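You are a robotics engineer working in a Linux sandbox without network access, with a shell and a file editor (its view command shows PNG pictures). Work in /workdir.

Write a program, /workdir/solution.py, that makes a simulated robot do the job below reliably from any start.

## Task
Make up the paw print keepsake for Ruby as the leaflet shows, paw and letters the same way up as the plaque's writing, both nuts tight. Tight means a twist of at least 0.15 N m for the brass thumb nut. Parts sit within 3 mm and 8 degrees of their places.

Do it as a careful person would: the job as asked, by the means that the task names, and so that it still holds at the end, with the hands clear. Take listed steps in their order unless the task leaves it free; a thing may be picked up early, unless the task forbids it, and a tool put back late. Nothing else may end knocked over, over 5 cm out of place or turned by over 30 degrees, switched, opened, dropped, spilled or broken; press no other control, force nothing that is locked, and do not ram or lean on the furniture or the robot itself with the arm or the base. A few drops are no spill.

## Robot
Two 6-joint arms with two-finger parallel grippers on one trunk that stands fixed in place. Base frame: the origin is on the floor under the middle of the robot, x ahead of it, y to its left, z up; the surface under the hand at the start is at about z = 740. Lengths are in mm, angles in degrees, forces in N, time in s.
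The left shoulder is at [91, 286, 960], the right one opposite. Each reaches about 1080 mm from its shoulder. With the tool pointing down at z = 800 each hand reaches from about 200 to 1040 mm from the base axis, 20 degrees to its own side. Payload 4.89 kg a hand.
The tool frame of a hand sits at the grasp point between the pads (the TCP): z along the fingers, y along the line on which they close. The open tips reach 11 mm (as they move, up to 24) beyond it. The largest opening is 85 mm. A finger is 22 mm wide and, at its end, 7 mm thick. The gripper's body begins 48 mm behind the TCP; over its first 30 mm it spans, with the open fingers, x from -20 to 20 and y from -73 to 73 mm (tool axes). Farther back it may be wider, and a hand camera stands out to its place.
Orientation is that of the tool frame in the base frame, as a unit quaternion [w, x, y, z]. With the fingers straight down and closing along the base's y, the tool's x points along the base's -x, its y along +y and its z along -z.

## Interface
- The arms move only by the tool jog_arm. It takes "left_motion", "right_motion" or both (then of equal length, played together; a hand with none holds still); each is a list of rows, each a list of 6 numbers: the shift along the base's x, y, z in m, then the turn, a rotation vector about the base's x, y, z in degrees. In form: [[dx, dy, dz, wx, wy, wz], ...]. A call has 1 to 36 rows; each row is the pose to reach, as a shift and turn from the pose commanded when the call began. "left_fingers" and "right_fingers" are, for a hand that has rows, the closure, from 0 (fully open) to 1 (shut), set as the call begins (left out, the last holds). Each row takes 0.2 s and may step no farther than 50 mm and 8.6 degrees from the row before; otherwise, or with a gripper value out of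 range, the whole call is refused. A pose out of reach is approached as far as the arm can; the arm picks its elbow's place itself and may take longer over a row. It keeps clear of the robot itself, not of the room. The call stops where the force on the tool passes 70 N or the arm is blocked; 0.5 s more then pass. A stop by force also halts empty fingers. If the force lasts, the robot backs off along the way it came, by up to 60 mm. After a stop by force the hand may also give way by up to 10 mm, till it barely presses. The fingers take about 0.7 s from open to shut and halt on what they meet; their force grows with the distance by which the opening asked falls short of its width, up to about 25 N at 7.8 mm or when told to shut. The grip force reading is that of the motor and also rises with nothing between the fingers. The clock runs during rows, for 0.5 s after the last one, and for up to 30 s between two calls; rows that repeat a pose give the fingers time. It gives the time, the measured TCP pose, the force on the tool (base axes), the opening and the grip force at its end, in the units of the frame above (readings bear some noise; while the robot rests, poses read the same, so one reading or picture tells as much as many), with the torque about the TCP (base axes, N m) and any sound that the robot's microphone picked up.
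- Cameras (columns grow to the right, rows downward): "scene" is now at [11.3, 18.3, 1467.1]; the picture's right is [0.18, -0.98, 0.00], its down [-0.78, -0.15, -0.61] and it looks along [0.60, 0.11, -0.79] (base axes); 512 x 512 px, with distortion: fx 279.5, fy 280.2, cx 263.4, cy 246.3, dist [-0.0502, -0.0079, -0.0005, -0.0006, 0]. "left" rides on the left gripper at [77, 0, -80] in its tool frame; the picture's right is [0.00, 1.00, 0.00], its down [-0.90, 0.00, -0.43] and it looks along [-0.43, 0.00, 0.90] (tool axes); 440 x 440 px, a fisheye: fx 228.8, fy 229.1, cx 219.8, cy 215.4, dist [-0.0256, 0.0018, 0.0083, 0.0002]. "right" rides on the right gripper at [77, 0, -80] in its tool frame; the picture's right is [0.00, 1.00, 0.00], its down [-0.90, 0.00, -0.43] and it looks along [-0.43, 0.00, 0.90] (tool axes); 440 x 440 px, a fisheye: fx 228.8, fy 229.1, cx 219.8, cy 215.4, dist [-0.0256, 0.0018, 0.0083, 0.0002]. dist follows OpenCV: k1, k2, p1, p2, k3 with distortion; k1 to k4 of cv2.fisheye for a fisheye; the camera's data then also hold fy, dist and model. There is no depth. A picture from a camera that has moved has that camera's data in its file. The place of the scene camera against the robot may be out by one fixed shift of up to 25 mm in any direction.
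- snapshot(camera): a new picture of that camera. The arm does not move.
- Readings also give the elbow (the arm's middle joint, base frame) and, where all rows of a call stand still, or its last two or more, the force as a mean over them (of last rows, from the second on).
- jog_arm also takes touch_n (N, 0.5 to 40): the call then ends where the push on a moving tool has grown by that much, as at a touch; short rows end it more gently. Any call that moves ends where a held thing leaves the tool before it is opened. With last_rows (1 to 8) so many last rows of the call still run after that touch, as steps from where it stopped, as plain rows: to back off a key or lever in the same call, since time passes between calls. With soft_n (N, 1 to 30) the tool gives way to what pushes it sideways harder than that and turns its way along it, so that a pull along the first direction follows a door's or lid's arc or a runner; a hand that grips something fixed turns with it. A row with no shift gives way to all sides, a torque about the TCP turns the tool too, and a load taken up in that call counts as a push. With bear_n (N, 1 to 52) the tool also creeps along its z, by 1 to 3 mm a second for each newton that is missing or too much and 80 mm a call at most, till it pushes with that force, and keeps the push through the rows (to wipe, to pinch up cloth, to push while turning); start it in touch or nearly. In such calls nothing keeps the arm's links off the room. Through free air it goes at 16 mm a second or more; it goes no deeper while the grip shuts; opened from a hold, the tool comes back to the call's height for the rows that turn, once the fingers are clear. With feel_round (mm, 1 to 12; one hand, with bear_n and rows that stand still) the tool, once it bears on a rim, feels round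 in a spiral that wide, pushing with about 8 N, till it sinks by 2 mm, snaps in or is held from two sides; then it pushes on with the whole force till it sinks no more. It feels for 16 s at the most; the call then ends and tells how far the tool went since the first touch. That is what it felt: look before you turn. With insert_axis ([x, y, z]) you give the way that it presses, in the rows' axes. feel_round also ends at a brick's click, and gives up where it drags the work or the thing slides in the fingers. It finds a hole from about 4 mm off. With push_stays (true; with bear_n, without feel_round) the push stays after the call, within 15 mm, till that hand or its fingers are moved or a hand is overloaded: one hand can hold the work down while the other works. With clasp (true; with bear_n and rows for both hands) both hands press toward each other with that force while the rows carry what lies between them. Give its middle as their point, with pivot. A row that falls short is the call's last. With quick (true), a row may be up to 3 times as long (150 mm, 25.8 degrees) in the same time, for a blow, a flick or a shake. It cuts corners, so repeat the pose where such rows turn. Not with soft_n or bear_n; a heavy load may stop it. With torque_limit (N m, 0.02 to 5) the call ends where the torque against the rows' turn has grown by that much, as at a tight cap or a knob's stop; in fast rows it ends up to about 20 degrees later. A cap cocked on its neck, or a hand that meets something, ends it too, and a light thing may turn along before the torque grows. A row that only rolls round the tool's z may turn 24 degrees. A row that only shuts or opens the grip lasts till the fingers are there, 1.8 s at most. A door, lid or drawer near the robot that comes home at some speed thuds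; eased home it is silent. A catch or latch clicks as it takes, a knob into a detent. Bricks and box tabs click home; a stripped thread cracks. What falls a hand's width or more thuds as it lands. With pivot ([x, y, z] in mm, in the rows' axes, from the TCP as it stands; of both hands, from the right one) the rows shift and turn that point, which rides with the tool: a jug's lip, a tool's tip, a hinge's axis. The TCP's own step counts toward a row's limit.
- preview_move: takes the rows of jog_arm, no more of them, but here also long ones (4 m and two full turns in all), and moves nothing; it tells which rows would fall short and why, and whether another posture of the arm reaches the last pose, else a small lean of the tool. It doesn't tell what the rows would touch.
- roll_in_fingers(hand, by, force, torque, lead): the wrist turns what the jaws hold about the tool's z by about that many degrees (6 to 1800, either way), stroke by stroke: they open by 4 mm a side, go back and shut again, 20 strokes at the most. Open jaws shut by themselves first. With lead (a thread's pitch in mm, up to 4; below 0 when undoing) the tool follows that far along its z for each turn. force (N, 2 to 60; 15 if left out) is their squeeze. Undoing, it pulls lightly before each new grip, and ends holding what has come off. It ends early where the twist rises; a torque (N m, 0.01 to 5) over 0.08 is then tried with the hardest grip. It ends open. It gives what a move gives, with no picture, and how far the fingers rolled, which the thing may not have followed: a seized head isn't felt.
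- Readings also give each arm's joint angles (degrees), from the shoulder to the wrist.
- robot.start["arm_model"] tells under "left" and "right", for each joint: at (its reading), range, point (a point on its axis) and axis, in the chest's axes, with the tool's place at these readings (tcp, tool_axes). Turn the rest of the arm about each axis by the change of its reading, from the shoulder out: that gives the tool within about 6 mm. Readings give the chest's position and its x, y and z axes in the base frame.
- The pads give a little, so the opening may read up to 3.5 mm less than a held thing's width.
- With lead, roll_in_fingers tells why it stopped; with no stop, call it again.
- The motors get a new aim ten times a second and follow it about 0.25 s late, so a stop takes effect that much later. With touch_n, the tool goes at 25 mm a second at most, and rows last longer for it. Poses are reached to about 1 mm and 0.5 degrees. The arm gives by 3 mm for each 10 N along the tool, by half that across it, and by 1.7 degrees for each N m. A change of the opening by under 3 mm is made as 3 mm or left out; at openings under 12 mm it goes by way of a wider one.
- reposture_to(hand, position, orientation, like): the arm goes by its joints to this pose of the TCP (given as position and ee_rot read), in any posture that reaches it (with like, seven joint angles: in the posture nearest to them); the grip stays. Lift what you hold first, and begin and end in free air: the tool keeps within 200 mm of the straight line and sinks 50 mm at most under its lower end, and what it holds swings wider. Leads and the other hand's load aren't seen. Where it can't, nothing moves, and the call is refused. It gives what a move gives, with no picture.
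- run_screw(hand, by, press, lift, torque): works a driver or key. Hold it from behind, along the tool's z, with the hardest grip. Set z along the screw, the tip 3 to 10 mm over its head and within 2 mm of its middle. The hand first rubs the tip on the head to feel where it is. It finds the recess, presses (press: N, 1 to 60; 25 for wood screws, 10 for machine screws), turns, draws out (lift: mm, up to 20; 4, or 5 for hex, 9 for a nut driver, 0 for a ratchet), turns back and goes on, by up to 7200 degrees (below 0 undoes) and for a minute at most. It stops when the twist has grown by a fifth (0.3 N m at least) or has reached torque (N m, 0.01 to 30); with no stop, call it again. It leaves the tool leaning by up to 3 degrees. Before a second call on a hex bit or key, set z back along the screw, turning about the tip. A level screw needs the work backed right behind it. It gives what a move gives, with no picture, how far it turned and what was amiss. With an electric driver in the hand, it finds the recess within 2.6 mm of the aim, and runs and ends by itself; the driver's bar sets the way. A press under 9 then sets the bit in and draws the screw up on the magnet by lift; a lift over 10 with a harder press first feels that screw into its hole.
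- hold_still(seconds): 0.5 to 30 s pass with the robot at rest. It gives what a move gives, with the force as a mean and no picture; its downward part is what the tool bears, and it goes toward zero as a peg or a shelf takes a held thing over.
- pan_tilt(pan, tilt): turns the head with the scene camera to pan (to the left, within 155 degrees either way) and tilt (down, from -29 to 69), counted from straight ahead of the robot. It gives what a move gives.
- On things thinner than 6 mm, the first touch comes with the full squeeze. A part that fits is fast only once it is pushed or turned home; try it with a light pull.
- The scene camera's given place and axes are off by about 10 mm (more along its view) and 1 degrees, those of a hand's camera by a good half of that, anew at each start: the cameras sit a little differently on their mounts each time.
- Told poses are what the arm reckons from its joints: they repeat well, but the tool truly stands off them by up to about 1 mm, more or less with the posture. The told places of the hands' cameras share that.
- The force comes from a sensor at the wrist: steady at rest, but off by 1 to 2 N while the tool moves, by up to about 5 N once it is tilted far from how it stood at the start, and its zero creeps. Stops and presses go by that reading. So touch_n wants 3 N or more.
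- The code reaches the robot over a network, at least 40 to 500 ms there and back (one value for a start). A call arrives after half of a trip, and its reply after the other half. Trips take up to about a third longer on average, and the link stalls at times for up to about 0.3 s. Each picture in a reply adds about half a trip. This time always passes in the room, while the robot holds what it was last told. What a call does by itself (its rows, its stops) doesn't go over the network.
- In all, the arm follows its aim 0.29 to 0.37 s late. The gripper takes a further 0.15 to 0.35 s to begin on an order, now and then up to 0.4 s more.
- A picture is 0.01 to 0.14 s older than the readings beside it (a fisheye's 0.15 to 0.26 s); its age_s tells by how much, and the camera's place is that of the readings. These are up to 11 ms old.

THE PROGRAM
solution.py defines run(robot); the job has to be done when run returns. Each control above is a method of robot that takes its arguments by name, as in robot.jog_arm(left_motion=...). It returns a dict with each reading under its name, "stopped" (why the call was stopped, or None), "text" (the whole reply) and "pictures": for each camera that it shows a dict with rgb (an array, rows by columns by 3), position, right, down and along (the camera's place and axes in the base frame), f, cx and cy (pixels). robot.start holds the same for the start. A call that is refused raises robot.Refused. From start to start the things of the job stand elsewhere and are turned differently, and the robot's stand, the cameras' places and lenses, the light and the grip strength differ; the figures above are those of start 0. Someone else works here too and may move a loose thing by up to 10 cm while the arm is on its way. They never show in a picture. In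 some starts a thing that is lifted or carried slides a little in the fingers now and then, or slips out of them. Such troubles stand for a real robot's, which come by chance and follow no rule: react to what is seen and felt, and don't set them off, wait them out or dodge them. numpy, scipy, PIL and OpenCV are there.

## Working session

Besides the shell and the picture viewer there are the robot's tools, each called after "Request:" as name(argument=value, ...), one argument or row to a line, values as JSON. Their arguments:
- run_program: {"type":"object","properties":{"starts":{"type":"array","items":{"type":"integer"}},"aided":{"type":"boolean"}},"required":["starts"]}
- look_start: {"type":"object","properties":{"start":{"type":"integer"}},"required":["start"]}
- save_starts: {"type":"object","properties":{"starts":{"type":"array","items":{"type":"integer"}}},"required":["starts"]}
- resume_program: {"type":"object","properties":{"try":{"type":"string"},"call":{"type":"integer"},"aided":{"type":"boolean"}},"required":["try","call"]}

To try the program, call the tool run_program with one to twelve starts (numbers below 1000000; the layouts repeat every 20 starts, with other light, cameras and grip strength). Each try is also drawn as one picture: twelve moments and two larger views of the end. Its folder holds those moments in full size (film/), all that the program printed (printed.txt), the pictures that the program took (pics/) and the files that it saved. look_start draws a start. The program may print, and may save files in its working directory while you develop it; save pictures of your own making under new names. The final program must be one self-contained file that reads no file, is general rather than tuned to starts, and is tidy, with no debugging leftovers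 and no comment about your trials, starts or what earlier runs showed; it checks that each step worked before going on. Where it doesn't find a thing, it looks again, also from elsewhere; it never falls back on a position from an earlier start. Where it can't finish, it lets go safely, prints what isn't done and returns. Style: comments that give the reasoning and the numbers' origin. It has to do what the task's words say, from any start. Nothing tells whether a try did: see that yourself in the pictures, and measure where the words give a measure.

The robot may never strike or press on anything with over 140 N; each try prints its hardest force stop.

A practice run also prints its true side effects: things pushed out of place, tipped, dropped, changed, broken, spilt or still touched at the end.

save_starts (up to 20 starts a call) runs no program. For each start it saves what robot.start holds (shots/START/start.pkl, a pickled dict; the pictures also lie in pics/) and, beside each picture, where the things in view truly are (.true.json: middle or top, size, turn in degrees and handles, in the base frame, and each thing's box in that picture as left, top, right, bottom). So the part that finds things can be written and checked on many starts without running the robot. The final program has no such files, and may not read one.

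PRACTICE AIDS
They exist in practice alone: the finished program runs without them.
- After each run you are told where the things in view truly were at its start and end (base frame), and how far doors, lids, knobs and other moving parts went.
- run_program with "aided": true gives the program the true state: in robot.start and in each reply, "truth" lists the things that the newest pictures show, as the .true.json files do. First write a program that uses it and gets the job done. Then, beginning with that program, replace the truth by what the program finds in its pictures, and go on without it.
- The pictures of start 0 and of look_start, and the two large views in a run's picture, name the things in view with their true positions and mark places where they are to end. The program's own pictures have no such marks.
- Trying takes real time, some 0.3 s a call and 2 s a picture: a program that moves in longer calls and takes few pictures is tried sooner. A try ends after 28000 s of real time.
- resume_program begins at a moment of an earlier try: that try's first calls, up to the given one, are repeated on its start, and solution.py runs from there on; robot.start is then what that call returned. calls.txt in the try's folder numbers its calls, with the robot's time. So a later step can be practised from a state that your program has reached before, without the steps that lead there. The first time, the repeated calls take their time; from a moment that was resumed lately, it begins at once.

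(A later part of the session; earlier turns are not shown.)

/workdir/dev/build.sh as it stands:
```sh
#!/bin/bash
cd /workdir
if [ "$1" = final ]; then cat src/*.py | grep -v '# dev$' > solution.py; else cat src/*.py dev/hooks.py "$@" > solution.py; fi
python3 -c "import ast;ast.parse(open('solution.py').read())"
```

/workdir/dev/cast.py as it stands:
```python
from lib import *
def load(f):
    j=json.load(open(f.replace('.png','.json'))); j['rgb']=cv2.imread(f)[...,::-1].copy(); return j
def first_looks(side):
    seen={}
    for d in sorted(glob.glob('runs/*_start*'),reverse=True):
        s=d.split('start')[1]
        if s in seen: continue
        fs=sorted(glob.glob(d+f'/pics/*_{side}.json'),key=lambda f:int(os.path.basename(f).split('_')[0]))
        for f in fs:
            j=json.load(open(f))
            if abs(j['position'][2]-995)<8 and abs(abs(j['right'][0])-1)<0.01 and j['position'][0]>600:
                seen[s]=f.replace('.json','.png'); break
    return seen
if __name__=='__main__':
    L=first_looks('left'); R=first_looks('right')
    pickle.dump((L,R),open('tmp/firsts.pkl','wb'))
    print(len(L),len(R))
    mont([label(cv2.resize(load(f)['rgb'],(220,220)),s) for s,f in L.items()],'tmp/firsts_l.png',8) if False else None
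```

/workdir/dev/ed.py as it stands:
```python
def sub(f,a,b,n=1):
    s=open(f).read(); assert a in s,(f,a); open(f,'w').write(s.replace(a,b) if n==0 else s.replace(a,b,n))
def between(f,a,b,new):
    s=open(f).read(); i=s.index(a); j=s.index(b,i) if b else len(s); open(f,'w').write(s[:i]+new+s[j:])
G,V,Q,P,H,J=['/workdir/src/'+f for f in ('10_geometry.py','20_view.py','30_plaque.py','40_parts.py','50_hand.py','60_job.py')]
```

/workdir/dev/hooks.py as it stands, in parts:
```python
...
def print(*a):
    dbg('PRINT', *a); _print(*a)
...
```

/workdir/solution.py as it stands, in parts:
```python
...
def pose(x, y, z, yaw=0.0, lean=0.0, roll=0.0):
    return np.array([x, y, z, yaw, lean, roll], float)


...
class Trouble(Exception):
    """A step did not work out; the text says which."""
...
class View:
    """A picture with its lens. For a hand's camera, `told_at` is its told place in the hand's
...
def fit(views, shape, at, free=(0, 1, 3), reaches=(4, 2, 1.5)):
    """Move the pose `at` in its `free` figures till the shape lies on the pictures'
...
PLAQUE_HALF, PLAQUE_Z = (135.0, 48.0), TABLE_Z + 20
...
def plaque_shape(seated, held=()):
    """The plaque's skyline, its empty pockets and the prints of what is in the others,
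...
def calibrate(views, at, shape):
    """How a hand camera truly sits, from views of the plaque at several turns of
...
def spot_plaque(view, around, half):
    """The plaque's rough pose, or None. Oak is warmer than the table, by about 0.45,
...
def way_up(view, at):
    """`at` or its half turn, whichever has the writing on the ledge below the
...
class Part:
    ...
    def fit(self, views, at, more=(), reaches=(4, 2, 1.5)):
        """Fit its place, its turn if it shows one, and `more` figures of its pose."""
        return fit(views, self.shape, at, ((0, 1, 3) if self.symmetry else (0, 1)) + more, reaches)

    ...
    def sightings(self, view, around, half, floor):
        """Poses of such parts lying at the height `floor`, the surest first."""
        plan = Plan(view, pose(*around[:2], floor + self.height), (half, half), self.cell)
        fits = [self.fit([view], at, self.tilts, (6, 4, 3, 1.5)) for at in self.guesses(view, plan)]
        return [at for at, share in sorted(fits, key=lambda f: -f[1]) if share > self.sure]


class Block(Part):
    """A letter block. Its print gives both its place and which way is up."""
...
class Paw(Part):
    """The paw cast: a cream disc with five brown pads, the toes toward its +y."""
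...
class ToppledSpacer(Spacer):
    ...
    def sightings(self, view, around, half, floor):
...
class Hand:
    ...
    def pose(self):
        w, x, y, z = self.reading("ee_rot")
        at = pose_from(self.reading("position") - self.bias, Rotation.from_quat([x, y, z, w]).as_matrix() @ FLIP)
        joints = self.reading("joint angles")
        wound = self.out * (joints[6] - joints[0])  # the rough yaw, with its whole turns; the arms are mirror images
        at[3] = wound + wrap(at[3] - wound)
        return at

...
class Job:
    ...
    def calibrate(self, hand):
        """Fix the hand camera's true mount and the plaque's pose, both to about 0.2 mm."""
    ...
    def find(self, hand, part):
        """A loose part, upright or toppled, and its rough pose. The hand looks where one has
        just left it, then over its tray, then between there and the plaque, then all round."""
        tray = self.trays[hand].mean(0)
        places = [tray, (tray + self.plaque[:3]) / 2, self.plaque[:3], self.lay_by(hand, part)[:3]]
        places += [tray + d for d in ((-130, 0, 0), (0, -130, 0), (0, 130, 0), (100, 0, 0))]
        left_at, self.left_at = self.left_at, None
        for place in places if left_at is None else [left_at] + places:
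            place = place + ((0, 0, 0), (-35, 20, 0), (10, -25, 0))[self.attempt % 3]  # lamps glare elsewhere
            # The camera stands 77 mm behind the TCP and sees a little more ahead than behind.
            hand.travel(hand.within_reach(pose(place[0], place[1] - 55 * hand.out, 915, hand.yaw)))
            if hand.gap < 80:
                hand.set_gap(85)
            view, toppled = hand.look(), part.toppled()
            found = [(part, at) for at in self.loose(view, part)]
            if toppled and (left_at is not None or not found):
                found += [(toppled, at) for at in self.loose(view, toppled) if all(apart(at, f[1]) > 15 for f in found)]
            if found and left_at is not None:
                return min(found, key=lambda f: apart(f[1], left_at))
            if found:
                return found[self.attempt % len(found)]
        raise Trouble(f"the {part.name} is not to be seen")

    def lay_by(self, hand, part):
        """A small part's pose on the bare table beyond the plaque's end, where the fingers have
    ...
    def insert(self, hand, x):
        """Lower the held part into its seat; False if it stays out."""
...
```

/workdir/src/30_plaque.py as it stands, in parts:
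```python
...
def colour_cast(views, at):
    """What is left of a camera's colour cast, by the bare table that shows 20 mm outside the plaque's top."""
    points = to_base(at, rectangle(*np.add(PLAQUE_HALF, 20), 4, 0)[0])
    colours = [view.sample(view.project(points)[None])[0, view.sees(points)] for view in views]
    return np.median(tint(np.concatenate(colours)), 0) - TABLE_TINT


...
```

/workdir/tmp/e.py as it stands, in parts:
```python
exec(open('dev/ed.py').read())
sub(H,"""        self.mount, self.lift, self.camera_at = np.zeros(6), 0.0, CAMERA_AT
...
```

View /workdir/tmp/m.png

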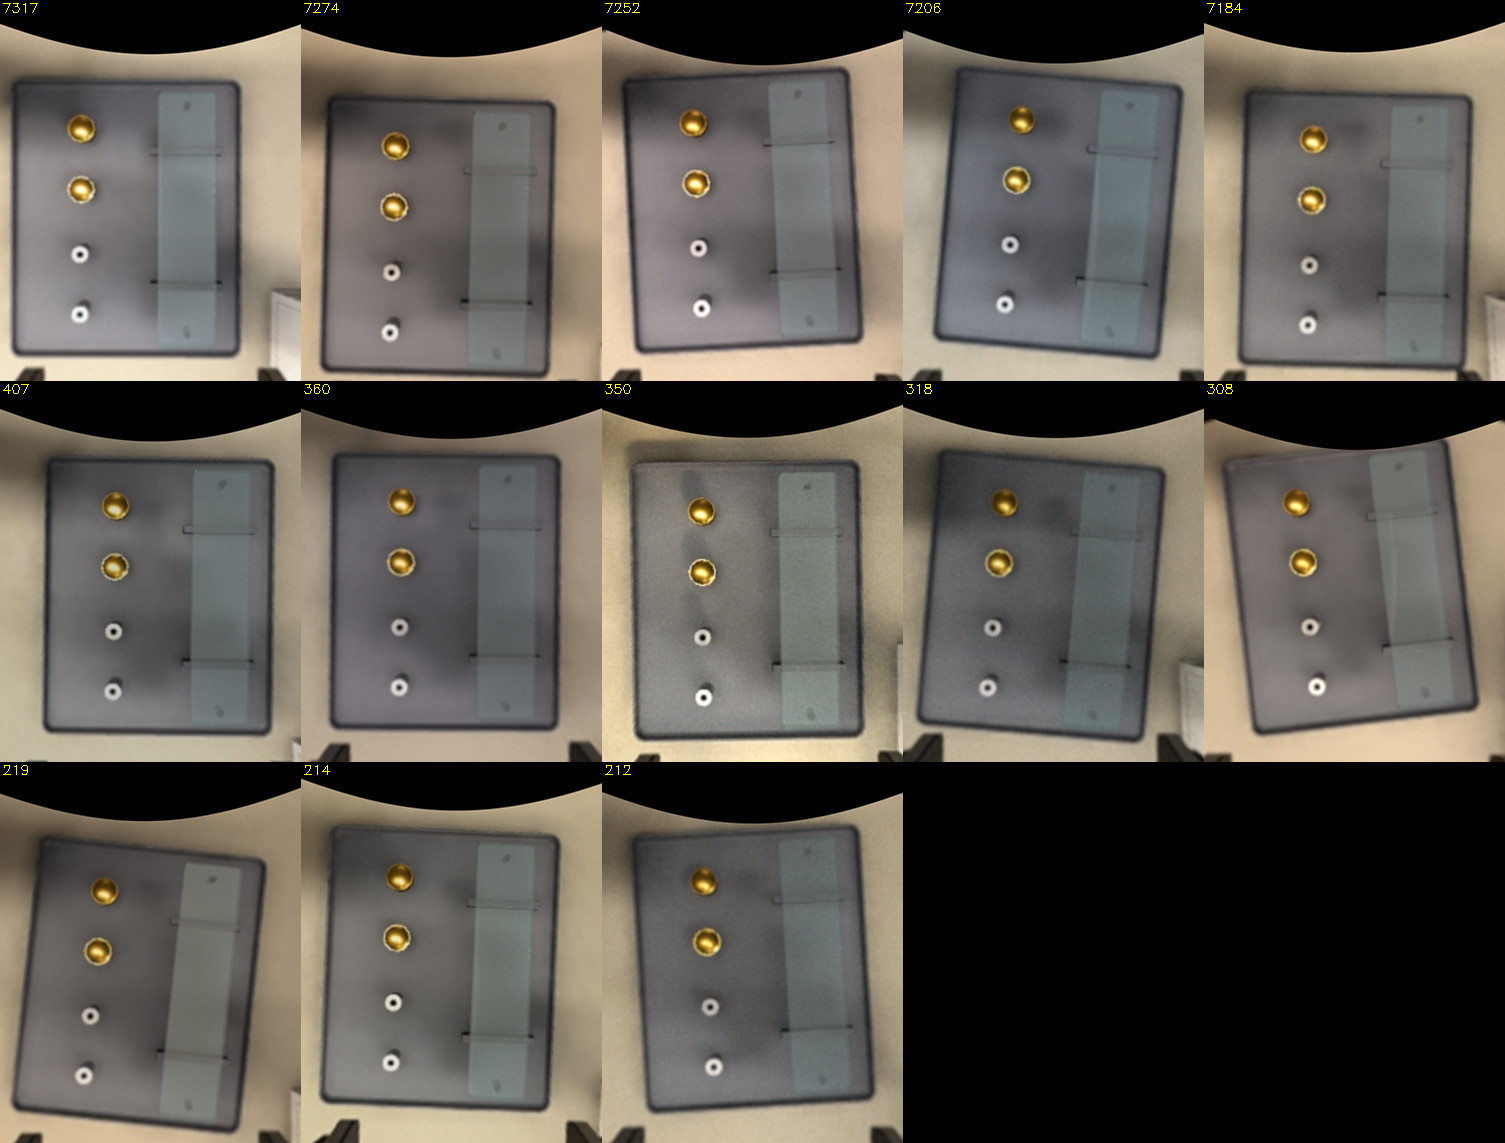

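```bash
cd /workdir; python3 - <<'E'
exec(open('dev/ed.py').read())
sub(J,'''        raise Trouble(f"the {part.name} is not to be seen")

    def lay_by''','''        # A soft camera fits fewer edges from so far up, so the next search asks less. The close look still has to agree.
        part.sure = max(part.sure - 0.06, part.fair)
        raise Trouble(f"the {part.name} is not to be seen")

    def lay_by''')
E
dev/build.sh final; diff tmp/final_v1.py solution.py; awk 'length>120' solution.py | wc -l; awk '{ if (length>m) m=length } END {print m}' solution.py; cat > dev/chk.py <<'E'
import json,cv2,numpy as np,sys
sys.path.insert(0,'/workdir'); from solution import *
def load(n):
    f=f'runs/050_start7295/pics/{n:03d}_left'; j=json.load(open(f+'.json')); j['rgb']=cv2.imread(f+'.png')[...,::-1].copy(); return j
cast=np.zeros(2)
for _ in range(2):
    views=[View(load(n),None,85,cast=cast) for n in (42,45,47,50)]
    at=spot_plaque(views[1],views[1].eye,(320,320)); at,share=fit([views[1]],plaque_outline,at,(0,1,2,3),(12,6,3,1.5)); at=way_up(views[1],at)
    mount,at,share=calibrate(views,pose(*at[:2],PLAQUE_Z,at[3]),plaque_shape([]))
    cast=cast+colour_cast(views,at); print(at.round(2),round(share,2),cast.round(3))
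v=View(load(54),mount,85,PLAQUE_Z-at[2],cast=cast)
for p in [Paw()]+[Block(c) for c in 'RUBY']: print(p.key,[a[:4].round(1) for a in p.sightings(v,v.eye,220,744)])
E
python3 dev/chk.py; rm -rf __pycache__; export OMP_NUM_THREADS=1; timeout 500 python3 dev/reg.py new left
```

```text
104c104,105
<     is the hand's opening and `lift` is what the arm's told heights lack."""
---
>     is the hand's opening, `lift` is what the arm's told heights lack and `cast` is the
>     camera's error in tint(), which is taken out."""
106c107
<     def __init__(self, picture, mount=None, gap=None, lift=0.0, told_at=CAMERA_AT):
---
>     def __init__(self, picture, mount=None, gap=None, lift=0.0, told_at=CAMERA_AT, cast=(0.0, 0.0)):
108c109
<         self.rgb = picture["rgb"].astype(np.float32)
---
>         self.rgb = np.float32(picture["rgb"] * np.exp([-cast[0], 0, cast[1]]))
219c220
<     (0.08, 0.17) on the table and (0.28, 0.43) on oak, give or take 0.05 of cast."""
---
>     (0.09, 0.17) on the table and (0.28, 0.43) on oak, give or take 0.12 of cast."""
345c346
< TABLE_Z = 740.0
---
> TABLE_Z, TABLE_TINT = 740.0, (0.09, 0.17)
422a424,430
> def colour_cast(views, at):
>     """What is left of a camera's colour cast, by the bare table that shows 20 mm outside the plaque's top."""
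>     points = to_base(at, rectangle(*np.add(PLAQUE_HALF, 20), 4, 0)[0])
>     colours = [view.sample(view.project(points)[None])[0, view.sees(points)] for view in views]
>     return np.median(tint(np.concatenate(colours)), 0) - TABLE_TINT
> 
> 
593,595c601,604
<     # Limits of tint() on its paint, with room for a camera's colour cast.
<     PAINT = {"R": ((0.65, -0.3), (2.5, 0.5)), "U": ((0.05, 0.75), (0.42, 3.0)),
<              "B": ((-1.6, 0.25), (-0.3, 1.3)), "Y": ((-1.3, -1.2), (-0.15, -0.25))}
---
>     sure = 0.45  # a white print spreads in an over-bright picture
>     # Limits of tint() on its paint. Glare makes paint paler, so they reach halfway to oak, pads and tray.
>     PAINT = {"R": ((0.58, -0.3), (2.5, 0.5)), "U": ((-0.03, 0.6), (0.42, 3.0)),
>              "B": ((-1.6, 0.2), (-0.22, 1.3)), "Y": ((-1.3, -1.2), (-0.1, -0.2))}
621c630
<         """The middles of the patches that have its colour."""
---
>         """The middles of the patches that have its colour. Gaps as wide as a letter's stroke are closed."""
623,624c632,635
<         colour = tint(cv2.GaussianBlur(plan.rgb, (0, 0), 0.8))
<         return [plan.middle(p) for p in plan.patches(np.all((colour > low) & (colour < high), -1), 60, 2000)]
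---
>         rgb = cv2.GaussianBlur(plan.rgb, (0, 0), 0.8)
>         paint = ndimage.binary_closing(np.all((tint(rgb) > low) & (tint(rgb) < high), -1), np.ones((7, 7)))
>         lit = rgb.max(-1) > 0.35 * np.percentile(light(rgb), 85)  # the floor is red too, but dark
>         return [plan.middle(p) for p in plan.patches(paint, 60, 2000) if lit[p].mean() > 0.3]
645a657
>     PAINT = {**Block.PAINT, "U": ((0.05, 0.75), (0.42, 3.0))}  # with no print to check, oak must stay well out
689,690c701,702
<         brown = (colour[..., 0] > 0.3) & (colour[..., 1] > 0.1) & (colour[..., 1] < 0.65)
<         return match_prints(view, [plan.middle(p) for p in plan.patches(brown, 80, 450)], self.pattern, 0.8, 13)
---
>         brown = (colour[..., 0] > 0.25) & (colour[..., 1] > 0.1) & (colour[..., 1] < 0.65)  # pads have (0.39, 0.33)
>         return match_prints(view, [plan.middle(p) for p in plan.patches(brown, 80, 500)], self.pattern, 0.8, 13)
859c871
<         self.mount, self.lift, self.camera_at = np.zeros(6), 0.0, CAMERA_AT  # see View
---
>         self.mount, self.lift, self.camera_at, self.cast = np.zeros(6), 0.0, CAMERA_AT, np.zeros(2)  # see View
888c900
<         view = View(picture, self.mount, self.gap, self.lift, self.camera_at)
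---
>         view = View(picture, self.mount, self.gap, self.lift, self.camera_at, self.cast)
1123c1135
<         """Fix the hand camera's true mount and the plaque's pose, both to about 0.2 mm."""
---
>         """Fix the hand camera's true mount and the plaque's pose, both to about 0.2 mm, and its colours."""
1134c1146
<         hand.mount, hand.lift = mount, hand.lift + PLAQUE_Z - at[2]
---
>         hand.mount, hand.lift, hand.cast = mount, hand.lift + PLAQUE_Z - at[2], hand.cast + colour_cast(views, at)
1233a1246,1247
>         # A soft camera fits fewer edges from so far up, so the next search asks less. The close look still has to agree.
>         part.sure = max(part.sure - 0.06, part.fair)
6
125
BlockB found 365 of 379 false 0
BlockR found 248 of 270 false 0
BlockU found 265 of 297 false 0
BlockY found 403 of 468 false 0
Paw found 95 of 96 false 0
ToppledBlockB found 31 of 379 false 0
ToppledBlockR found 214 of 270 false 0
ToppledBlockU found 263 of 297 false 2
ToppledBlockY found 366 of 468 false 0
Traceback (most recent call last):
  File "/workdir/dev/chk.py", line 9, in <module>
    mount,at,share=calibrate(views,pose(*at[:2],PLAQUE_Z,at[3]),plaque_shape([]))
                                         ~~^^^^
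TypeError: 'NoneType' object is not subscriptable
```

```bash
cd /workdir; python3 - <<'E'
exec(open('dev/ed.py').read())
sub(J,'''        # A soft camera fits fewer edges from so far up, so the next search asks less. The close look still has to agree.
''','''        # A soft camera fits fewer edges from so far up, so the next search asks less; the close look decides.
''')
E
dev/build.sh final; sed -i 's/at=way_up(views\[1\],at)/at[3]=-90+wrap(at[3]+90,180)/' dev/chk.py; python3 dev/chk.py; rm -rf __pycache__; awk 'length>120 {print length": "$0}' solution.py; grep -n "dbg\|# dev\|truth" solution.py; cp solution.py tmp/final_v2.py
```

```text
[551.82  71.03 758.71 -89.95   0.     0.  ] 0.85 [-0.107 -0.082]
[551.86  71.04 758.6  -89.93   0.     0.  ] 0.84 [-0.11  -0.084]
paw [array([904.8, 420.8, 761. , -89.5])]
R [array([789.7, 320.5, 763.5, -81.7])]
U [array([794.5, 442.8, 763.5, -96.1])]
B [array([899.7, 322.8, 763.5, -99.8])]
Y [array([819.2, 380.6, 763.5, -84.8])]
122:     across *= np.sign(((view.project(to_base(at, edges.points + 0.1 * edges.normals)) - pixels) * across).sum(1))[:, None]
124:             askew = max((self.fit(views, start, (2, *self.tilts), (10, 6, 3, 1.5)) for start in starts), key=lambda f: f[1])
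125:     PADS = [(0, -7.8, 10.1, 8.4), (-14.25, 3.35, 3.9, 5), (14.25, 3.35, 3.9, 5), (-5.35, 12.1, 4, 5.3), (5.35, 12.1, 4, 5.3)]
125:         grip = next((g for g in np.roll(grips, -self.attempt, 0) if hand.reaches(raised(compose(self.plaque, g), 50))), None)
123:         hand.settle(self.placing(hand, x, part.entry + 2), to_base(hand.held, [[g, 0, -part.height] for g in part.guides]))
```

Request:
run_program(
  starts=[7295,8105,8127,8148,8169,8191,8213,8236,8258,8275,8282,8306],
  aided=false,
)

```text
start 7295: the program ran to its end; ended at 1967 s after 1164 calls; force stops 0; side effects: none; picture: runs/051_start7295/film.png
truly, at the start (base frame, mm): oak plaque middle [831.0, 76.0, 767.0], turned 170.0 degrees; paw cast middle [905.0, 420.0, 752.0], turned -90.0 degrees; red letter block middle [790.0, 320.0, 753.0], turned -82.0 degrees; yellow letter block middle [795.0, 442.0, 753.0], turned -96.0 degrees; green letter block middle [900.0, 322.0, 753.0], turned -100.0 degrees; blue letter block middle [820.0, 380.0, 753.0], turned -85.0 degrees; acrylic pane middle [911.0, -214.0, 758.0], turned -93.0 degrees; spacer sleeve middle [809.0, -114.0, 752.0], turned -93.0 degrees; spacer sleeve middle [806.0, -174.0, 752.0], turned -93.0 degrees; brass thumb nut middle [803.0, -239.0, 751.0], turned -93.0 degrees; brass thumb nut middle [800.0, -301.0, 751.0], turned -93.0 degrees; keepsake parts tray middle [850.0, 380.0, 746.0], turned -90.0 degrees; keepsake parts tray middle [849.0, -211.0, 747.0], turned -93.0 degrees
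truly, at the end (base frame, mm): oak plaque middle [557.0, 68.0, 767.0], turned -90.0 degrees; paw cast middle [556.0, 134.0, 761.0], turned -89.0 degrees; red letter block middle [557.0, 80.0, 762.0], turned -90.0 degrees; yellow letter block middle [557.0, 49.0, 762.0], turned -90.0 degrees; green letter block middle [557.0, 18.0, 762.0], turned -90.0 degrees; blue letter block middle [557.0, -13.0, 762.0], turned -90.0 degrees; acrylic pane middle [558.0, 68.0, 780.0], turned -90.0 degrees; spacer sleeve middle [558.0, -45.0, 768.0], turned 88.0 degrees; spacer sleeve middle [557.0, 182.0, 768.0], turned -93.0 degrees; brass thumb nut middle [558.0, -46.0, 791.0], turned 54.0 degrees; brass thumb nut middle [557.0, 182.0, 791.0], turned -124.0 degrees; teal t-shirt middle [684.0, 696.0, 786.0], its own corners (two of the hem, then the upper outer ends) [[641.0, 597.0, 742.0], [660.0, 630.0, 741.0], [724.0, 599.0, 770.0], [710.0, 600.0, 744.0]], the middle of its top edge [706.0, 755.0, 819.0], 13% lying open
The left nut held 0.22 N m at rest; 4 strokes slipped.
The right nut held 0.21 N m at rest; 4 strokes slipped.
The keepsake is made up and both nuts are tight.

start 8105: the program ran to its end; ended at 1316 s after 672 calls; force stops 0; side effects: none; picture: runs/051_start8105/film.png
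truly, at the start (base frame, mm): oak plaque middle [905.0, 58.0, 767.0], turned 97.0 degrees; paw cast middle [956.0, 372.0, 752.0], turned -89.0 degrees; red letter block middle [842.0, 270.0, 753.0], turned -81.0 degrees; yellow letter block middle [846.0, 392.0, 753.0], turned -95.0 degrees; green letter block middle [952.0, 274.0, 753.0], turned -99.0 degrees; blue letter block middle [872.0, 331.0, 753.0], turned -84.0 degrees; acrylic pane middle [955.0, -290.0, 758.0], turned -98.0 degrees; spacer sleeve middle [862.0, -181.0, 752.0], turned -98.0 degrees; spacer sleeve middle [854.0, -241.0, 752.0], turned -98.0 degrees; brass thumb nut middle [845.0, -305.0, 751.0], turned -98.0 degrees; brass thumb nut middle [836.0, -366.0, 751.0], turned -98.0 degrees; keepsake parts tray middle [902.0, 331.0, 746.0], turned -89.0 degrees; teal t-shirt middle [734.0, 646.0, 786.0], its own corners (two of the hem, then the upper outer ends) [[691.0, 547.0, 742.0], [710.0, 580.0, 741.0], [774.0, 549.0, 770.0], [760.0, 550.0, 744.0]], the middle of its top edge [756.0, 705.0, 819.0], 13% lying open
truly, at the end (base frame, mm): oak plaque middle [612.0, 21.0, 767.0], turned -96.0 degrees; paw cast middle [618.0, 86.0, 761.0], turned -96.0 degrees; red letter block middle [612.0, 33.0, 762.0], turned -96.0 degrees; yellow letter block middle [609.0, 1.0, 762.0], turned -95.0 degrees; green letter block middle [606.0, -29.0, 762.0], turned -95.0 degrees; blue letter block middle [603.0, -60.0, 762.0], turned -95.0 degrees; acrylic pane middle [612.0, 20.0, 780.0], turned -95.0 degrees; spacer sleeve middle [601.0, -92.0, 768.0], turned 75.0 degrees; spacer sleeve middle [623.0, 135.0, 768.0], turned -103.0 degrees; brass thumb nut middle [601.0, -93.0, 791.0], turned 47.0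 degrees; brass thumb nut middle [623.0, 134.0, 791.0], turned -128.0 degrees; teal t-shirt middle [734.0, 646.0, 786.0], its own corners (two of the hem, then the upper outer ends) [[691.0, 547.0, 742.0], [710.0, 580.0, 741.0], [774.0, 549.0, 770.0], [760.0, 550.0, 744.0]], the middle of its top edge [756.0, 705.0, 819.0], 13% lying open
The left nut held 0.22 N m at rest; 0 strokes slipped.
The right nut held 0.23 N m at rest; 0 strokes slipped.
The keepsake is made up and both nuts are tight.

start 8127: the program ran to its end; ended at 1515 s after 871 calls; force stops 0; side effects: none; picture: runs/051_start8127/film.png
truly, at the start (base frame, mm): oak plaque middle [866.0, 172.0, 767.0], turned 83.0 degrees; paw cast middle [959.0, 484.0, 752.0], turned -90.0 degrees; red letter block middle [845.0, 383.0, 753.0], turned -82.0 degrees; yellow letter block middle [849.0, 505.0, 753.0], turned -96.0 degrees; green letter block middle [955.0, 386.0, 753.0], turned -100.0 degrees; blue letter block middle [874.0, 443.0, 753.0], turned -85.0 degrees; acrylic pane middle [962.0, -167.0, 758.0], turned -89.0 degrees; spacer sleeve middle [854.0, -73.0, 752.0], turned -89.0 degrees; spacer sleeve middle [854.0, -133.0, 752.0], turned -89.0 degrees; brass thumb nut middle [855.0, -198.0, 751.0], turned -89.0 degrees; brass thumb nut middle [856.0, -260.0, 751.0], turned -89.0 degrees; keepsake parts tray middle [904.0, 443.0, 746.0], turned -90.0 degrees
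truly, at the end (base frame, mm): oak plaque middle [626.0, 78.0, 767.0], turned -92.0 degrees; paw cast middle [628.0, 144.0, 761.0], turned -91.0 degrees; red letter block middle [626.0, 90.0, 762.0], turned -92.0 degrees; yellow letter block middle [626.0, 59.0, 762.0], turned -91.0 degrees; green letter block middle [625.0, 28.0, 762.0], turned -92.0 degrees; blue letter block middle [624.0, -3.0, 762.0], turned -91.0 degrees; acrylic pane middle [626.0, 78.0, 780.0], turned -92.0 degrees; spacer sleeve middle [623.0, -37.0, 768.0], turned 90.0 degrees; spacer sleeve middle [630.0, 191.0, 768.0], turned -90.0 degrees; brass thumb nut middle [623.0, -36.0, 791.0], turned 61.0 degrees; brass thumb nut middle [630.0, 192.0, 791.0], turned -119.0 degrees; teal t-shirt middle [734.0, 746.0, 786.0], its own corners (two of the hem, then the upper outer ends) [[691.0, 647.0, 742.0], [710.0, 680.0, 741.0], [774.0, 649.0, 770.0], [760.0, 650.0, 744.0]], the middle of its top edge [756.0, 805.0, 819.0], 13% lying open
The left nut held 0.21 N m at rest; 0 strokes slipped.
The right nut held 0.27 N m at rest; 1 strokes slipped.
The keepsake is made up and both nuts are tight.

start 8148: the program ran to its end; ended at 1608 s after 832 calls; force stops 0; side effects: none; picture: runs/051_start8148/film.png
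truly, at the start (base frame, mm): oak plaque middle [890.0, 58.0, 767.0], turned -9.0 degrees; paw cast middle [960.0, 484.0, 752.0], turned -92.0 degrees; red letter block middle [842.0, 388.0, 753.0], turned -84.0 degrees; yellow letter block middle [851.0, 510.0, 753.0], turned -98.0 degrees; green letter block middle [952.0, 386.0, 753.0], turned -102.0 degrees; blue letter block middle [874.0, 447.0, 753.0], turned -87.0 degrees; acrylic pane middle [951.0, -194.0, 758.0], turned -97.0 degrees; spacer sleeve middle [856.0, -87.0, 752.0], turned -97.0 degrees; spacer sleeve middle [849.0, -147.0, 752.0], turned -97.0 degrees; brass thumb nut middle [841.0, -211.0, 751.0], turned -97.0 degrees; brass thumb nut middle [834.0, -273.0, 751.0], turned -97.0 degrees; teal t-shirt middle [734.0, 746.0, 786.0], its own corners (two of the hem, then the upper outer ends) [[691.0, 647.0, 742.0], [710.0, 680.0, 741.0], [774.0, 649.0, 770.0], [760.0, 650.0, 744.0]], the middle of its top edge [756.0, 805.0, 819.0], 13% lying open
truly, at the end (base frame, mm): oak plaque middle [601.0, 70.0, 767.0], turned -89.0 degrees; paw cast middle [599.0, 136.0, 761.0], turned -88.0 degrees; red letter block middle [600.0, 82.0, 762.0], turned -90.0 degrees; yellow letter block middle [601.0, 50.0, 762.0], turned -89.0 degrees; green letter block middle [601.0, 20.0, 762.0], turned -89.0 degrees; blue letter block middle [602.0, -12.0, 762.0], turned -89.0 degrees; acrylic pane middle [601.0, 69.0, 780.0], turned -89.0 degrees; spacer sleeve middle [603.0, -44.0, 768.0], turned 84.0 degrees; spacer sleeve middle [599.0, 184.0, 768.0], turned -102.0 degrees; brass thumb nut middle [603.0, -44.0, 791.0], turned 52.0 degrees; brass thumb nut middle [598.0, 184.0, 791.0], turned 56.0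 degrees; teal t-shirt middle [734.0, 746.0, 786.0], its own corners (two of the hem, then the upper outer ends) [[691.0, 647.0, 742.0], [710.0, 680.0, 741.0], [774.0, 649.0, 770.0], [760.0, 650.0, 744.0]], the middle of its top edge [756.0, 805.0, 819.0], 13% lying open
Try 1 of 16: the right hand was stopped in row 5 (right hand): the held thing left the tool; the commanded pose is now the measured one.
Try 2 of 16: the thumb nut has to be set down for a better grip.
The left nut held 0.21 N m at rest; 0 strokes slipped.
The right nut held 0.23 N m at rest; 1 strokes slipped.
The keepsake is made up and both nuts are tight.

start 8169: the program ran to its end; ended at 1737 s after 1046 calls; force stops 0; side effects: none; picture: runs/051_start8169/film.png
truly, at the start (base frame, mm): oak plaque middle [826.0, 123.0, 767.0], turned 37.0 degrees; paw cast middle [903.0, 423.0, 752.0], turned -88.0 degrees; red letter block middle [792.0, 319.0, 753.0], turned -80.0 degrees; yellow letter block middle [792.0, 441.0, 753.0], turned -94.0 degrees; green letter block middle [901.0, 325.0, 753.0], turned -98.0 degrees; blue letter block middle [819.0, 380.0, 753.0], turned -83.0 degrees; acrylic pane middle [919.0, -198.0, 758.0], turned -89.0 degrees; spacer sleeve middle [810.0, -105.0, 752.0], turned -89.0 degrees; spacer sleeve middle [812.0, -165.0, 752.0], turned -89.0 degrees; brass thumb nut middle [813.0, -230.0, 751.0], turned -89.0 degrees; brass thumb nut middle [815.0, -292.0, 751.0], turned -89.0 degrees; keepsake parts tray middle [857.0, -199.0, 747.0], turned -89.0 degrees; keepsake parts tray middle [849.0, 381.0, 746.0], turned -88.0 degrees
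truly, at the end (base frame, mm): oak plaque middle [589.0, 66.0, 767.0], turned -90.0 degrees; paw cast middle [589.0, 132.0, 761.0], turned -89.0 degrees; red letter block middle [590.0, 78.0, 762.0], turned -90.0 degrees; yellow letter block middle [590.0, 47.0, 762.0], turned -89.0 degrees; green letter block middle [589.0, 15.0, 762.0], turned -90.0 degrees; blue letter block middle [590.0, -16.0, 762.0], turned -90.0 degrees; acrylic pane middle [589.0, 65.0, 780.0], turned -89.0 degrees; spacer sleeve middle [590.0, -48.0, 768.0], turned 92.0 degrees; spacer sleeve middle [589.0, 180.0, 768.0], turned -88.0 degrees; brass thumb nut middle [590.0, -48.0, 791.0], turned 62.0 degrees; brass thumb nut middle [588.0, 180.0, 791.0], turned -116.0 degrees; teal t-shirt middle [684.0, 696.0, 786.0], its own corners (two of the hem, then the upper outer ends) [[641.0, 597.0, 742.0], [660.0, 630.0, 741.0], [724.0, 599.0, 770.0], [710.0, 600.0, 744.0]], the middle of its top edge [706.0, 755.0, 819.0], 13% lying open
The left nut held 0.20 N m at rest; 3 strokes slipped.
The right nut held 0.20 N m at rest; 4 strokes slipped.
The keepsake is made up and both nuts are tight.

start 8191: the program ran to its end; ended at 1574 s after 716 calls; force stops 0; side effects: none; picture: runs/051_start8191/film.png
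truly, at the start (base frame, mm): oak plaque middle [827.0, 243.0, 767.0], turned -27.0 degrees; paw cast middle [959.0, 516.0, 752.0], turned -92.0 degrees; red letter block middle [841.0, 419.0, 753.0], turned -84.0 degrees; yellow letter block middle [850.0, 541.0, 753.0], turned -98.0 degrees; green letter block middle [951.0, 418.0, 753.0], turned -102.0 degrees; blue letter block middle [873.0, 478.0, 753.0], turned -87.0 degrees; acrylic pane middle [949.0, -86.0, 758.0], turned -89.0 degrees; spacer sleeve middle [840.0, 8.0, 752.0], turned -89.0 degrees; spacer sleeve middle [841.0, -52.0, 752.0], turned -89.0 degrees; brass thumb nut middle [842.0, -117.0, 751.0], turned -89.0 degrees; brass thumb nut middle [843.0, -179.0, 751.0], turned -89.0 degrees
truly, at the end (base frame, mm): oak plaque middle [596.0, 67.0, 767.0], turned -96.0 degrees; paw cast middle [603.0, 133.0, 761.0], turned -96.0 degrees; red letter block middle [597.0, 79.0, 762.0], turned -97.0 degrees; yellow letter block middle [594.0, 48.0, 762.0], turned -96.0 degrees; green letter block middle [590.0, 17.0, 762.0], turned -96.0 degrees; blue letter block middle [587.0, -13.0, 762.0], turned -96.0 degrees; acrylic pane middle [597.0, 67.0, 780.0], turned -96.0 degrees; spacer sleeve middle [584.0, -46.0, 768.0], turned 85.0 degrees; spacer sleeve middle [609.0, 181.0, 768.0], turned -95.0 degrees; brass thumb nut middle [584.0, -46.0, 791.0], turned 59.0 degrees; brass thumb nut middle [609.0, 181.0, 791.0], turned -120.0 degrees; teal t-shirt middle [734.0, 796.0, 786.0], its own corners (two of the hem, then the upper outer ends) [[691.0, 697.0, 742.0], [710.0, 730.0, 741.0], [774.0, 699.0, 770.0], [760.0, 700.0, 744.0]], the middle of its top edge [756.0, 855.0, 819.0], 13% lying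 open
The left nut held 0.22 N m at rest; 0 strokes slipped.
The right nut held 0.24 N m at rest; 0 strokes slipped.
The keepsake is made up and both nuts are tight.

start 8213: the program ran to its end; ended at 1328 s after 645 calls; force stops 0; side effects: none; picture: runs/051_start8213/film.png
truly, at the start (base frame, mm): oak plaque middle [884.0, 10.0, 767.0], turned 119.0 degrees; paw cast middle [905.0, 320.0, 752.0], turned -90.0 degrees; red letter block middle [790.0, 220.0, 753.0], turned -82.0 degrees; yellow letter block middle [795.0, 342.0, 753.0], turned -96.0 degrees; green letter block middle [900.0, 222.0, 753.0], turned -100.0 degrees; blue letter block middle [820.0, 280.0, 753.0], turned -85.0 degrees; acrylic pane middle [907.0, -330.0, 758.0], turned -99.0 degrees; spacer sleeve middle [816.0, -220.0, 752.0], turned -99.0 degrees; spacer sleeve middle [807.0, -279.0, 752.0], turned -99.0 degrees; brass thumb nut middle [797.0, -344.0, 751.0], turned -99.0 degrees; brass thumb nut middle [788.0, -405.0, 751.0], turned -99.0 degrees; keepsake parts tray middle [846.0, -321.0, 747.0], turned -99.0 degrees; keepsake parts tray middle [850.0, 280.0, 746.0], turned -90.0 degrees; teal t-shirt middle [684.0, 596.0, 786.0], its own corners (two of the hem, then the upper outer ends) [[641.0, 497.0, 742.0], [660.0, 530.0, 741.0], [724.0, 499.0, 770.0], [710.0, 500.0, 744.0]], the middle of its top edge [706.0, 655.0, 819.0], 13% lying open
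truly, at the end (base frame, mm): oak plaque middle [543.0, -26.0, 767.0], turned -81.0 degrees; paw cast middle [532.0, 39.0, 761.0], turned -81.0 degrees; red letter block middle [541.0, -14.0, 762.0], turned -81.0 degrees; yellow letter block middle [546.0, -44.0, 762.0], turned -82.0 degrees; green letter block middle [550.0, -75.0, 762.0], turned -81.0 degrees; blue letter block middle [554.0, -106.0, 762.0], turned -81.0 degrees; acrylic pane middle [543.0, -26.0, 780.0], turned -81.0 degrees; spacer sleeve middle [560.0, -138.0, 768.0], turned 90.0 degrees; spacer sleeve middle [525.0, 87.0, 768.0], turned -90.0 degrees; brass thumb nut middle [560.0, -138.0, 791.0], turned 62.0 degrees; brass thumb nut middle [525.0, 87.0, 791.0], turned -115.0 degrees; teal t-shirt middle [684.0, 596.0, 786.0], its own corners (two of the hem, then the upper outer ends) [[641.0, 497.0, 742.0], [660.0, 530.0, 741.0], [724.0, 499.0, 770.0], [710.0, 500.0, 744.0]], the middle of its top edge [706.0, 655.0, 819.0], 13% lying open
The left nut held 0.21 N m at rest; 0 strokes slipped.
The right nut held 0.20 N m at rest; 0 strokes slipped.
The keepsake is made up and both nuts are tight.

start 8236: the program ran to its end; ended at 1374 s after 711 calls; force stops 0; side effects: none; picture: runs/051_start8236/film.png
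truly, at the start (base frame, mm): oak plaque middle [848.0, 95.0, 767.0], turned -51.0 degrees; paw cast middle [905.0, 420.0, 752.0], turned -90.0 degrees; red letter block middle [790.0, 320.0, 753.0], turned -82.0 degrees; yellow letter block middle [795.0, 442.0, 753.0], turned -96.0 degrees; green letter block middle [900.0, 322.0, 753.0], turned -100.0 degrees; blue letter block middle [820.0, 380.0, 753.0], turned -85.0 degrees; acrylic pane middle [903.0, -214.0, 758.0], turned -90.0 degrees; spacer sleeve middle [797.0, -119.0, 752.0], turned -90.0 degrees; spacer sleeve middle [796.0, -179.0, 752.0], turned -90.0 degrees; brass thumb nut middle [796.0, -244.0, 751.0], turned -90.0 degrees; brass thumb nut middle [796.0, -306.0, 751.0], turned -90.0 degrees; keepsake parts tray middle [850.0, 380.0, 746.0], turned -90.0 degrees
truly, at the end (base frame, mm): oak plaque middle [568.0, 69.0, 767.0], turned -97.0 degrees; paw cast middle [576.0, 134.0, 761.0], turned -96.0 degrees; red letter block middle [569.0, 81.0, 762.0], turned -97.0 degrees; yellow letter block middle [566.0, 50.0, 762.0], turned -97.0 degrees; green letter block middle [562.0, 19.0, 762.0], turned -97.0 degrees; blue letter block middle [558.0, -12.0, 762.0], turned -97.0 degrees; acrylic pane middle [568.0, 69.0, 780.0], turned -97.0 degrees; spacer sleeve middle [555.0, -45.0, 768.0], turned 84.0 degrees; spacer sleeve middle [583.0, 182.0, 768.0], turned -96.0 degrees; brass thumb nut middle [555.0, -44.0, 791.0], turned 57.0 degrees; brass thumb nut middle [582.0, 182.0, 791.0], turned -123.0 degrees; teal t-shirt middle [684.0, 696.0, 786.0], its own corners (two of the hem, then the upper outer ends) [[641.0, 598.0, 742.0], [660.0, 630.0, 741.0], [724.0, 600.0, 770.0], [709.0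, 600.0, 744.0]], the middle of its top edge [705.0, 755.0, 819.0], 13% lying open
The left nut held 0.21 N m at rest; 0 strokes slipped.
The right nut held 0.22 N m at rest; 0 strokes slipped.
The keepsake is made up and both nuts are tight.

start 8258: the program ran to its end; ended at 1444 s after 650 calls; force stops 0; side effects: none; picture: runs/051_start8258/film.png
truly, at the start (base frame, mm): oak plaque middle [877.0, 110.0, 767.0], turned -17.0 degrees; paw cast middle [956.0, 362.0, 752.0], turned -90.0 degrees; red letter block middle [841.0, 261.0, 753.0], turned -82.0 degrees; yellow letter block middle [846.0, 383.0, 753.0], turned -96.0 degrees; green letter block middle [951.0, 264.0, 753.0], turned -100.0 degrees; blue letter block middle [871.0, 321.0, 753.0], turned -85.0 degrees; acrylic pane middle [963.0, -251.0, 758.0], turned -85.0 degrees; spacer sleeve middle [849.0, -165.0, 752.0], turned -85.0 degrees; spacer sleeve middle [854.0, -225.0, 752.0], turned -85.0 degrees; brass thumb nut middle [859.0, -290.0, 751.0], turned -85.0 degrees; brass thumb nut middle [864.0, -352.0, 751.0], turned -85.0 degrees; keepsake parts tray middle [901.0, -256.0, 747.0], turned -85.0 degrees; keepsake parts tray middle [901.0, 321.0, 746.0], turned -90.0 degrees
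truly, at the end (base frame, mm): oak plaque middle [634.0, 46.0, 767.0], turned -91.0 degrees; paw cast middle [635.0, 112.0, 761.0], turned -90.0 degrees; red letter block middle [634.0, 58.0, 762.0], turned -91.0 degrees; yellow letter block middle [634.0, 27.0, 762.0], turned -90.0 degrees; green letter block middle [633.0, -4.0, 762.0], turned -91.0 degrees; blue letter block middle [633.0, -35.0, 762.0], turned -91.0 degrees; acrylic pane middle [635.0, 45.0, 780.0], turned -91.0 degrees; spacer sleeve middle [632.0, -68.0, 768.0], turned 94.0 degrees; spacer sleeve middle [637.0, 159.0, 768.0], turned -86.0 degrees; brass thumb nut middle [632.0, -68.0, 791.0], turned 70.0 degrees; brass thumb nut middle [637.0, 160.0, 791.0], turned -111.0 degrees; teal t-shirt middle [734.0, 646.0, 786.0], its own corners (two of the hem, then the upper outer ends) [[691.0, 547.0, 742.0], [710.0, 580.0, 741.0], [774.0, 549.0, 770.0], [760.0, 550.0, 744.0]], the middle of its top edge [756.0, 705.0, 819.0], 13% lying open
The left nut held 0.23 N m at rest; 0 strokes slipped.
The right nut held 0.21 N m at rest; 0 strokes slipped.
The keepsake is made up and both nuts are tight.

start 8275: the program ran to its end; ended at 1703 s after 792 calls; force stops 0; side effects: none; picture: runs/051_start8275/film.png
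truly, at the start (base frame, mm): oak plaque middle [831.0, 76.0, 767.0], turned 170.0 degrees; paw cast middle [905.0, 420.0, 752.0], turned -90.0 degrees; red letter block middle [790.0, 320.0, 753.0], turned -82.0 degrees; yellow letter block middle [795.0, 442.0, 753.0], turned -96.0 degrees; green letter block middle [900.0, 322.0, 753.0], turned -100.0 degrees; blue letter block middle [820.0, 380.0, 753.0], turned -85.0 degrees; acrylic pane middle [911.0, -214.0, 758.0], turned -93.0 degrees; spacer sleeve middle [809.0, -114.0, 752.0], turned -93.0 degrees; spacer sleeve middle [806.0, -174.0, 752.0], turned -93.0 degrees; brass thumb nut middle [803.0, -239.0, 751.0], turned -93.0 degrees; brass thumb nut middle [800.0, -301.0, 751.0], turned -93.0 degrees; keepsake parts tray middle [849.0, -211.0, 747.0], turned -93.0 degrees; keepsake parts tray middle [850.0, 380.0, 746.0], turned -90.0 degrees
truly, at the end (base frame, mm): oak plaque middle [535.0, 71.0, 767.0], turned -94.0 degrees; paw cast middle [539.0, 137.0, 761.0], turned -93.0 degrees; red letter block middle [536.0, 82.0, 762.0], turned -94.0 degrees; yellow letter block middle [534.0, 52.0, 762.0], turned -94.0 degrees; green letter block middle [532.0, 20.0, 762.0], turned -94.0 degrees; blue letter block middle [530.0, -11.0, 762.0], turned -93.0 degrees; acrylic pane middle [536.0, 71.0, 780.0], turned -93.0 degrees; spacer sleeve middle [529.0, -44.0, 768.0], turned 83.0 degrees; spacer sleeve middle [542.0, 185.0, 768.0], turned -97.0 degrees; brass thumb nut middle [528.0, -43.0, 791.0], turned 52.0 degrees; brass thumb nut middle [542.0, 184.0, 791.0], turned -131.0 degrees; teal t-shirt middle [684.0, 696.0, 786.0], its own corners (two of the hem, then the upper outer ends) [[641.0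, 597.0, 742.0], [660.0, 630.0, 741.0], [724.0, 599.0, 770.0], [710.0, 600.0, 744.0]], the middle of its top edge [706.0, 755.0, 819.0], 13% lying open
The left nut held 0.21 N m at rest; 1 strokes slipped.
The right nut held 0.21 N m at rest; 0 strokes slipped.
The keepsake is made up and both nuts are tight.

start 8282: the program ran to its end; ended at 1948 s after 1112 calls; force stops 0; side effects: none; picture: runs/051_start8282/film.png
truly, at the start (base frame, mm): oak plaque middle [779.0, 113.0, 767.0], turned -165.0 degrees; paw cast middle [905.0, 420.0, 752.0], turned -90.0 degrees; red letter block middle [790.0, 320.0, 753.0], turned -82.0 degrees; yellow letter block middle [795.0, 442.0, 753.0], turned -96.0 degrees; green letter block middle [900.0, 322.0, 753.0], turned -100.0 degrees; blue letter block middle [820.0, 380.0, 753.0], turned -85.0 degrees; acrylic pane middle [911.0, -217.0, 758.0], turned -85.0 degrees; spacer sleeve middle [795.0, -132.0, 752.0], turned -85.0 degrees; spacer sleeve middle [801.0, -192.0, 752.0], turned -85.0 degrees; brass thumb nut middle [807.0, -257.0, 751.0], turned -85.0 degrees; brass thumb nut middle [813.0, -319.0, 751.0], turned -85.0 degrees; keepsake parts tray middle [850.0, 380.0, 746.0], turned -90.0 degrees; keepsake parts tray middle [849.0, -223.0, 747.0], turned -85.0 degrees; teal t-shirt middle [684.0, 696.0, 786.0], its own corners (two of the hem, then the upper outer ends) [[641.0, 597.0, 742.0], [660.0, 630.0, 741.0], [724.0, 599.0, 770.0], [710.0, 600.0, 744.0]], the middle of its top edge [706.0, 755.0, 819.0], 13% lying open
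truly, at the end (base frame, mm): oak plaque middle [557.0, 71.0, 767.0], turned -92.0 degrees; paw cast middle [559.0, 137.0, 761.0], turned -91.0 degrees; red letter block middle [557.0, 83.0, 762.0], turned -93.0 degrees; yellow letter block middle [556.0, 51.0, 762.0], turned -92.0 degrees; green letter block middle [555.0, 21.0, 762.0], turned -92.0 degrees; blue letter block middle [553.0, -11.0, 762.0], turned -92.0 degrees; acrylic pane middle [557.0, 70.0, 780.0], turned -92.0 degrees; spacer sleeve middle [553.0, -43.0, 768.0], turned 94.0 degrees; spacer sleeve middle [561.0, 185.0, 768.0], turned -86.0 degrees; brass thumb nut middle [552.0, -43.0, 791.0], turned 61.0 degrees; brass thumb nut middle [561.0, 185.0, 791.0], turned -117.0 degrees; teal t-shirt middle [684.0, 696.0, 786.0], its own corners (two of the hem, then the upper outer ends) [[641.0, 597.0, 742.0], [660.0, 630.0, 741.0], [724.0, 599.0, 770.0], [710.0, 600.0, 744.0]], the middle of its top edge [706.0, 755.0, 819.0], 13% lying open
The left nut held 0.21 N m at rest; 2 strokes slipped.
The right nut held 0.20 N m at rest; 4 strokes slipped.
The keepsake is made up and both nuts are tight.

start 8306: the program ran to its end; ended at 1397 s after 770 calls; force stops 0; side effects: none; picture: runs/051_start8306/film.png
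truly, at the start (base frame, mm): oak plaque middle [874.0, 54.0, 767.0], turned 155.0 degrees; paw cast middle [955.0, 420.0, 752.0], turned -90.0 degrees; red letter block middle [840.0, 320.0, 753.0], turned -82.0 degrees; yellow letter block middle [845.0, 442.0, 753.0], turned -96.0 degrees; green letter block middle [950.0, 322.0, 753.0], turned -100.0 degrees; blue letter block middle [870.0, 380.0, 753.0], turned -85.0 degrees; acrylic pane middle [957.0, -220.0, 758.0], turned -85.0 degrees; spacer sleeve middle [842.0, -135.0, 752.0], turned -85.0 degrees; spacer sleeve middle [847.0, -194.0, 752.0], turned -85.0 degrees; brass thumb nut middle [853.0, -259.0, 751.0], turned -85.0 degrees; brass thumb nut middle [858.0, -321.0, 751.0], turned -85.0 degrees; keepsake parts tray middle [900.0, 380.0, 746.0], turned -90.0 degrees; keepsake parts tray middle [895.0, -225.0, 747.0], turned -85.0 degrees
truly, at the end (base frame, mm): oak plaque middle [608.0, 74.0, 767.0], turned -89.0 degrees; paw cast middle [606.0, 140.0, 761.0], turned -88.0 degrees; red letter block middle [608.0, 86.0, 762.0], turned -89.0 degrees; yellow letter block middle [608.0, 55.0, 762.0], turned -88.0 degrees; green letter block middle [609.0, 24.0, 762.0], turned -88.0 degrees; blue letter block middle [610.0, -7.0, 762.0], turned -88.0 degrees; acrylic pane middle [608.0, 73.0, 780.0], turned -89.0 degrees; spacer sleeve middle [611.0, -40.0, 768.0], turned 97.0 degrees; spacer sleeve middle [606.0, 188.0, 768.0], turned -67.0 degrees; brass thumb nut middle [611.0, -40.0, 791.0], turned 62.0 degrees; brass thumb nut middle [605.0, 188.0, 791.0], turned -108.0 degrees; teal t-shirt middle [734.0, 696.0, 786.0], its own corners (two of the hem, then the upper outer ends) [[691.0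, 597.0, 742.0], [710.0, 630.0, 741.0], [774.0, 599.0, 770.0], [760.0, 600.0, 744.0]], the middle of its top edge [756.0, 755.0, 819.0], 13% lying open
The left nut held 0.20 N m at rest; 0 strokes slipped.
The right nut held 0.24 N m at rest; 0 strokes slipped.
The keepsake is made up and both nuts are tight.
```

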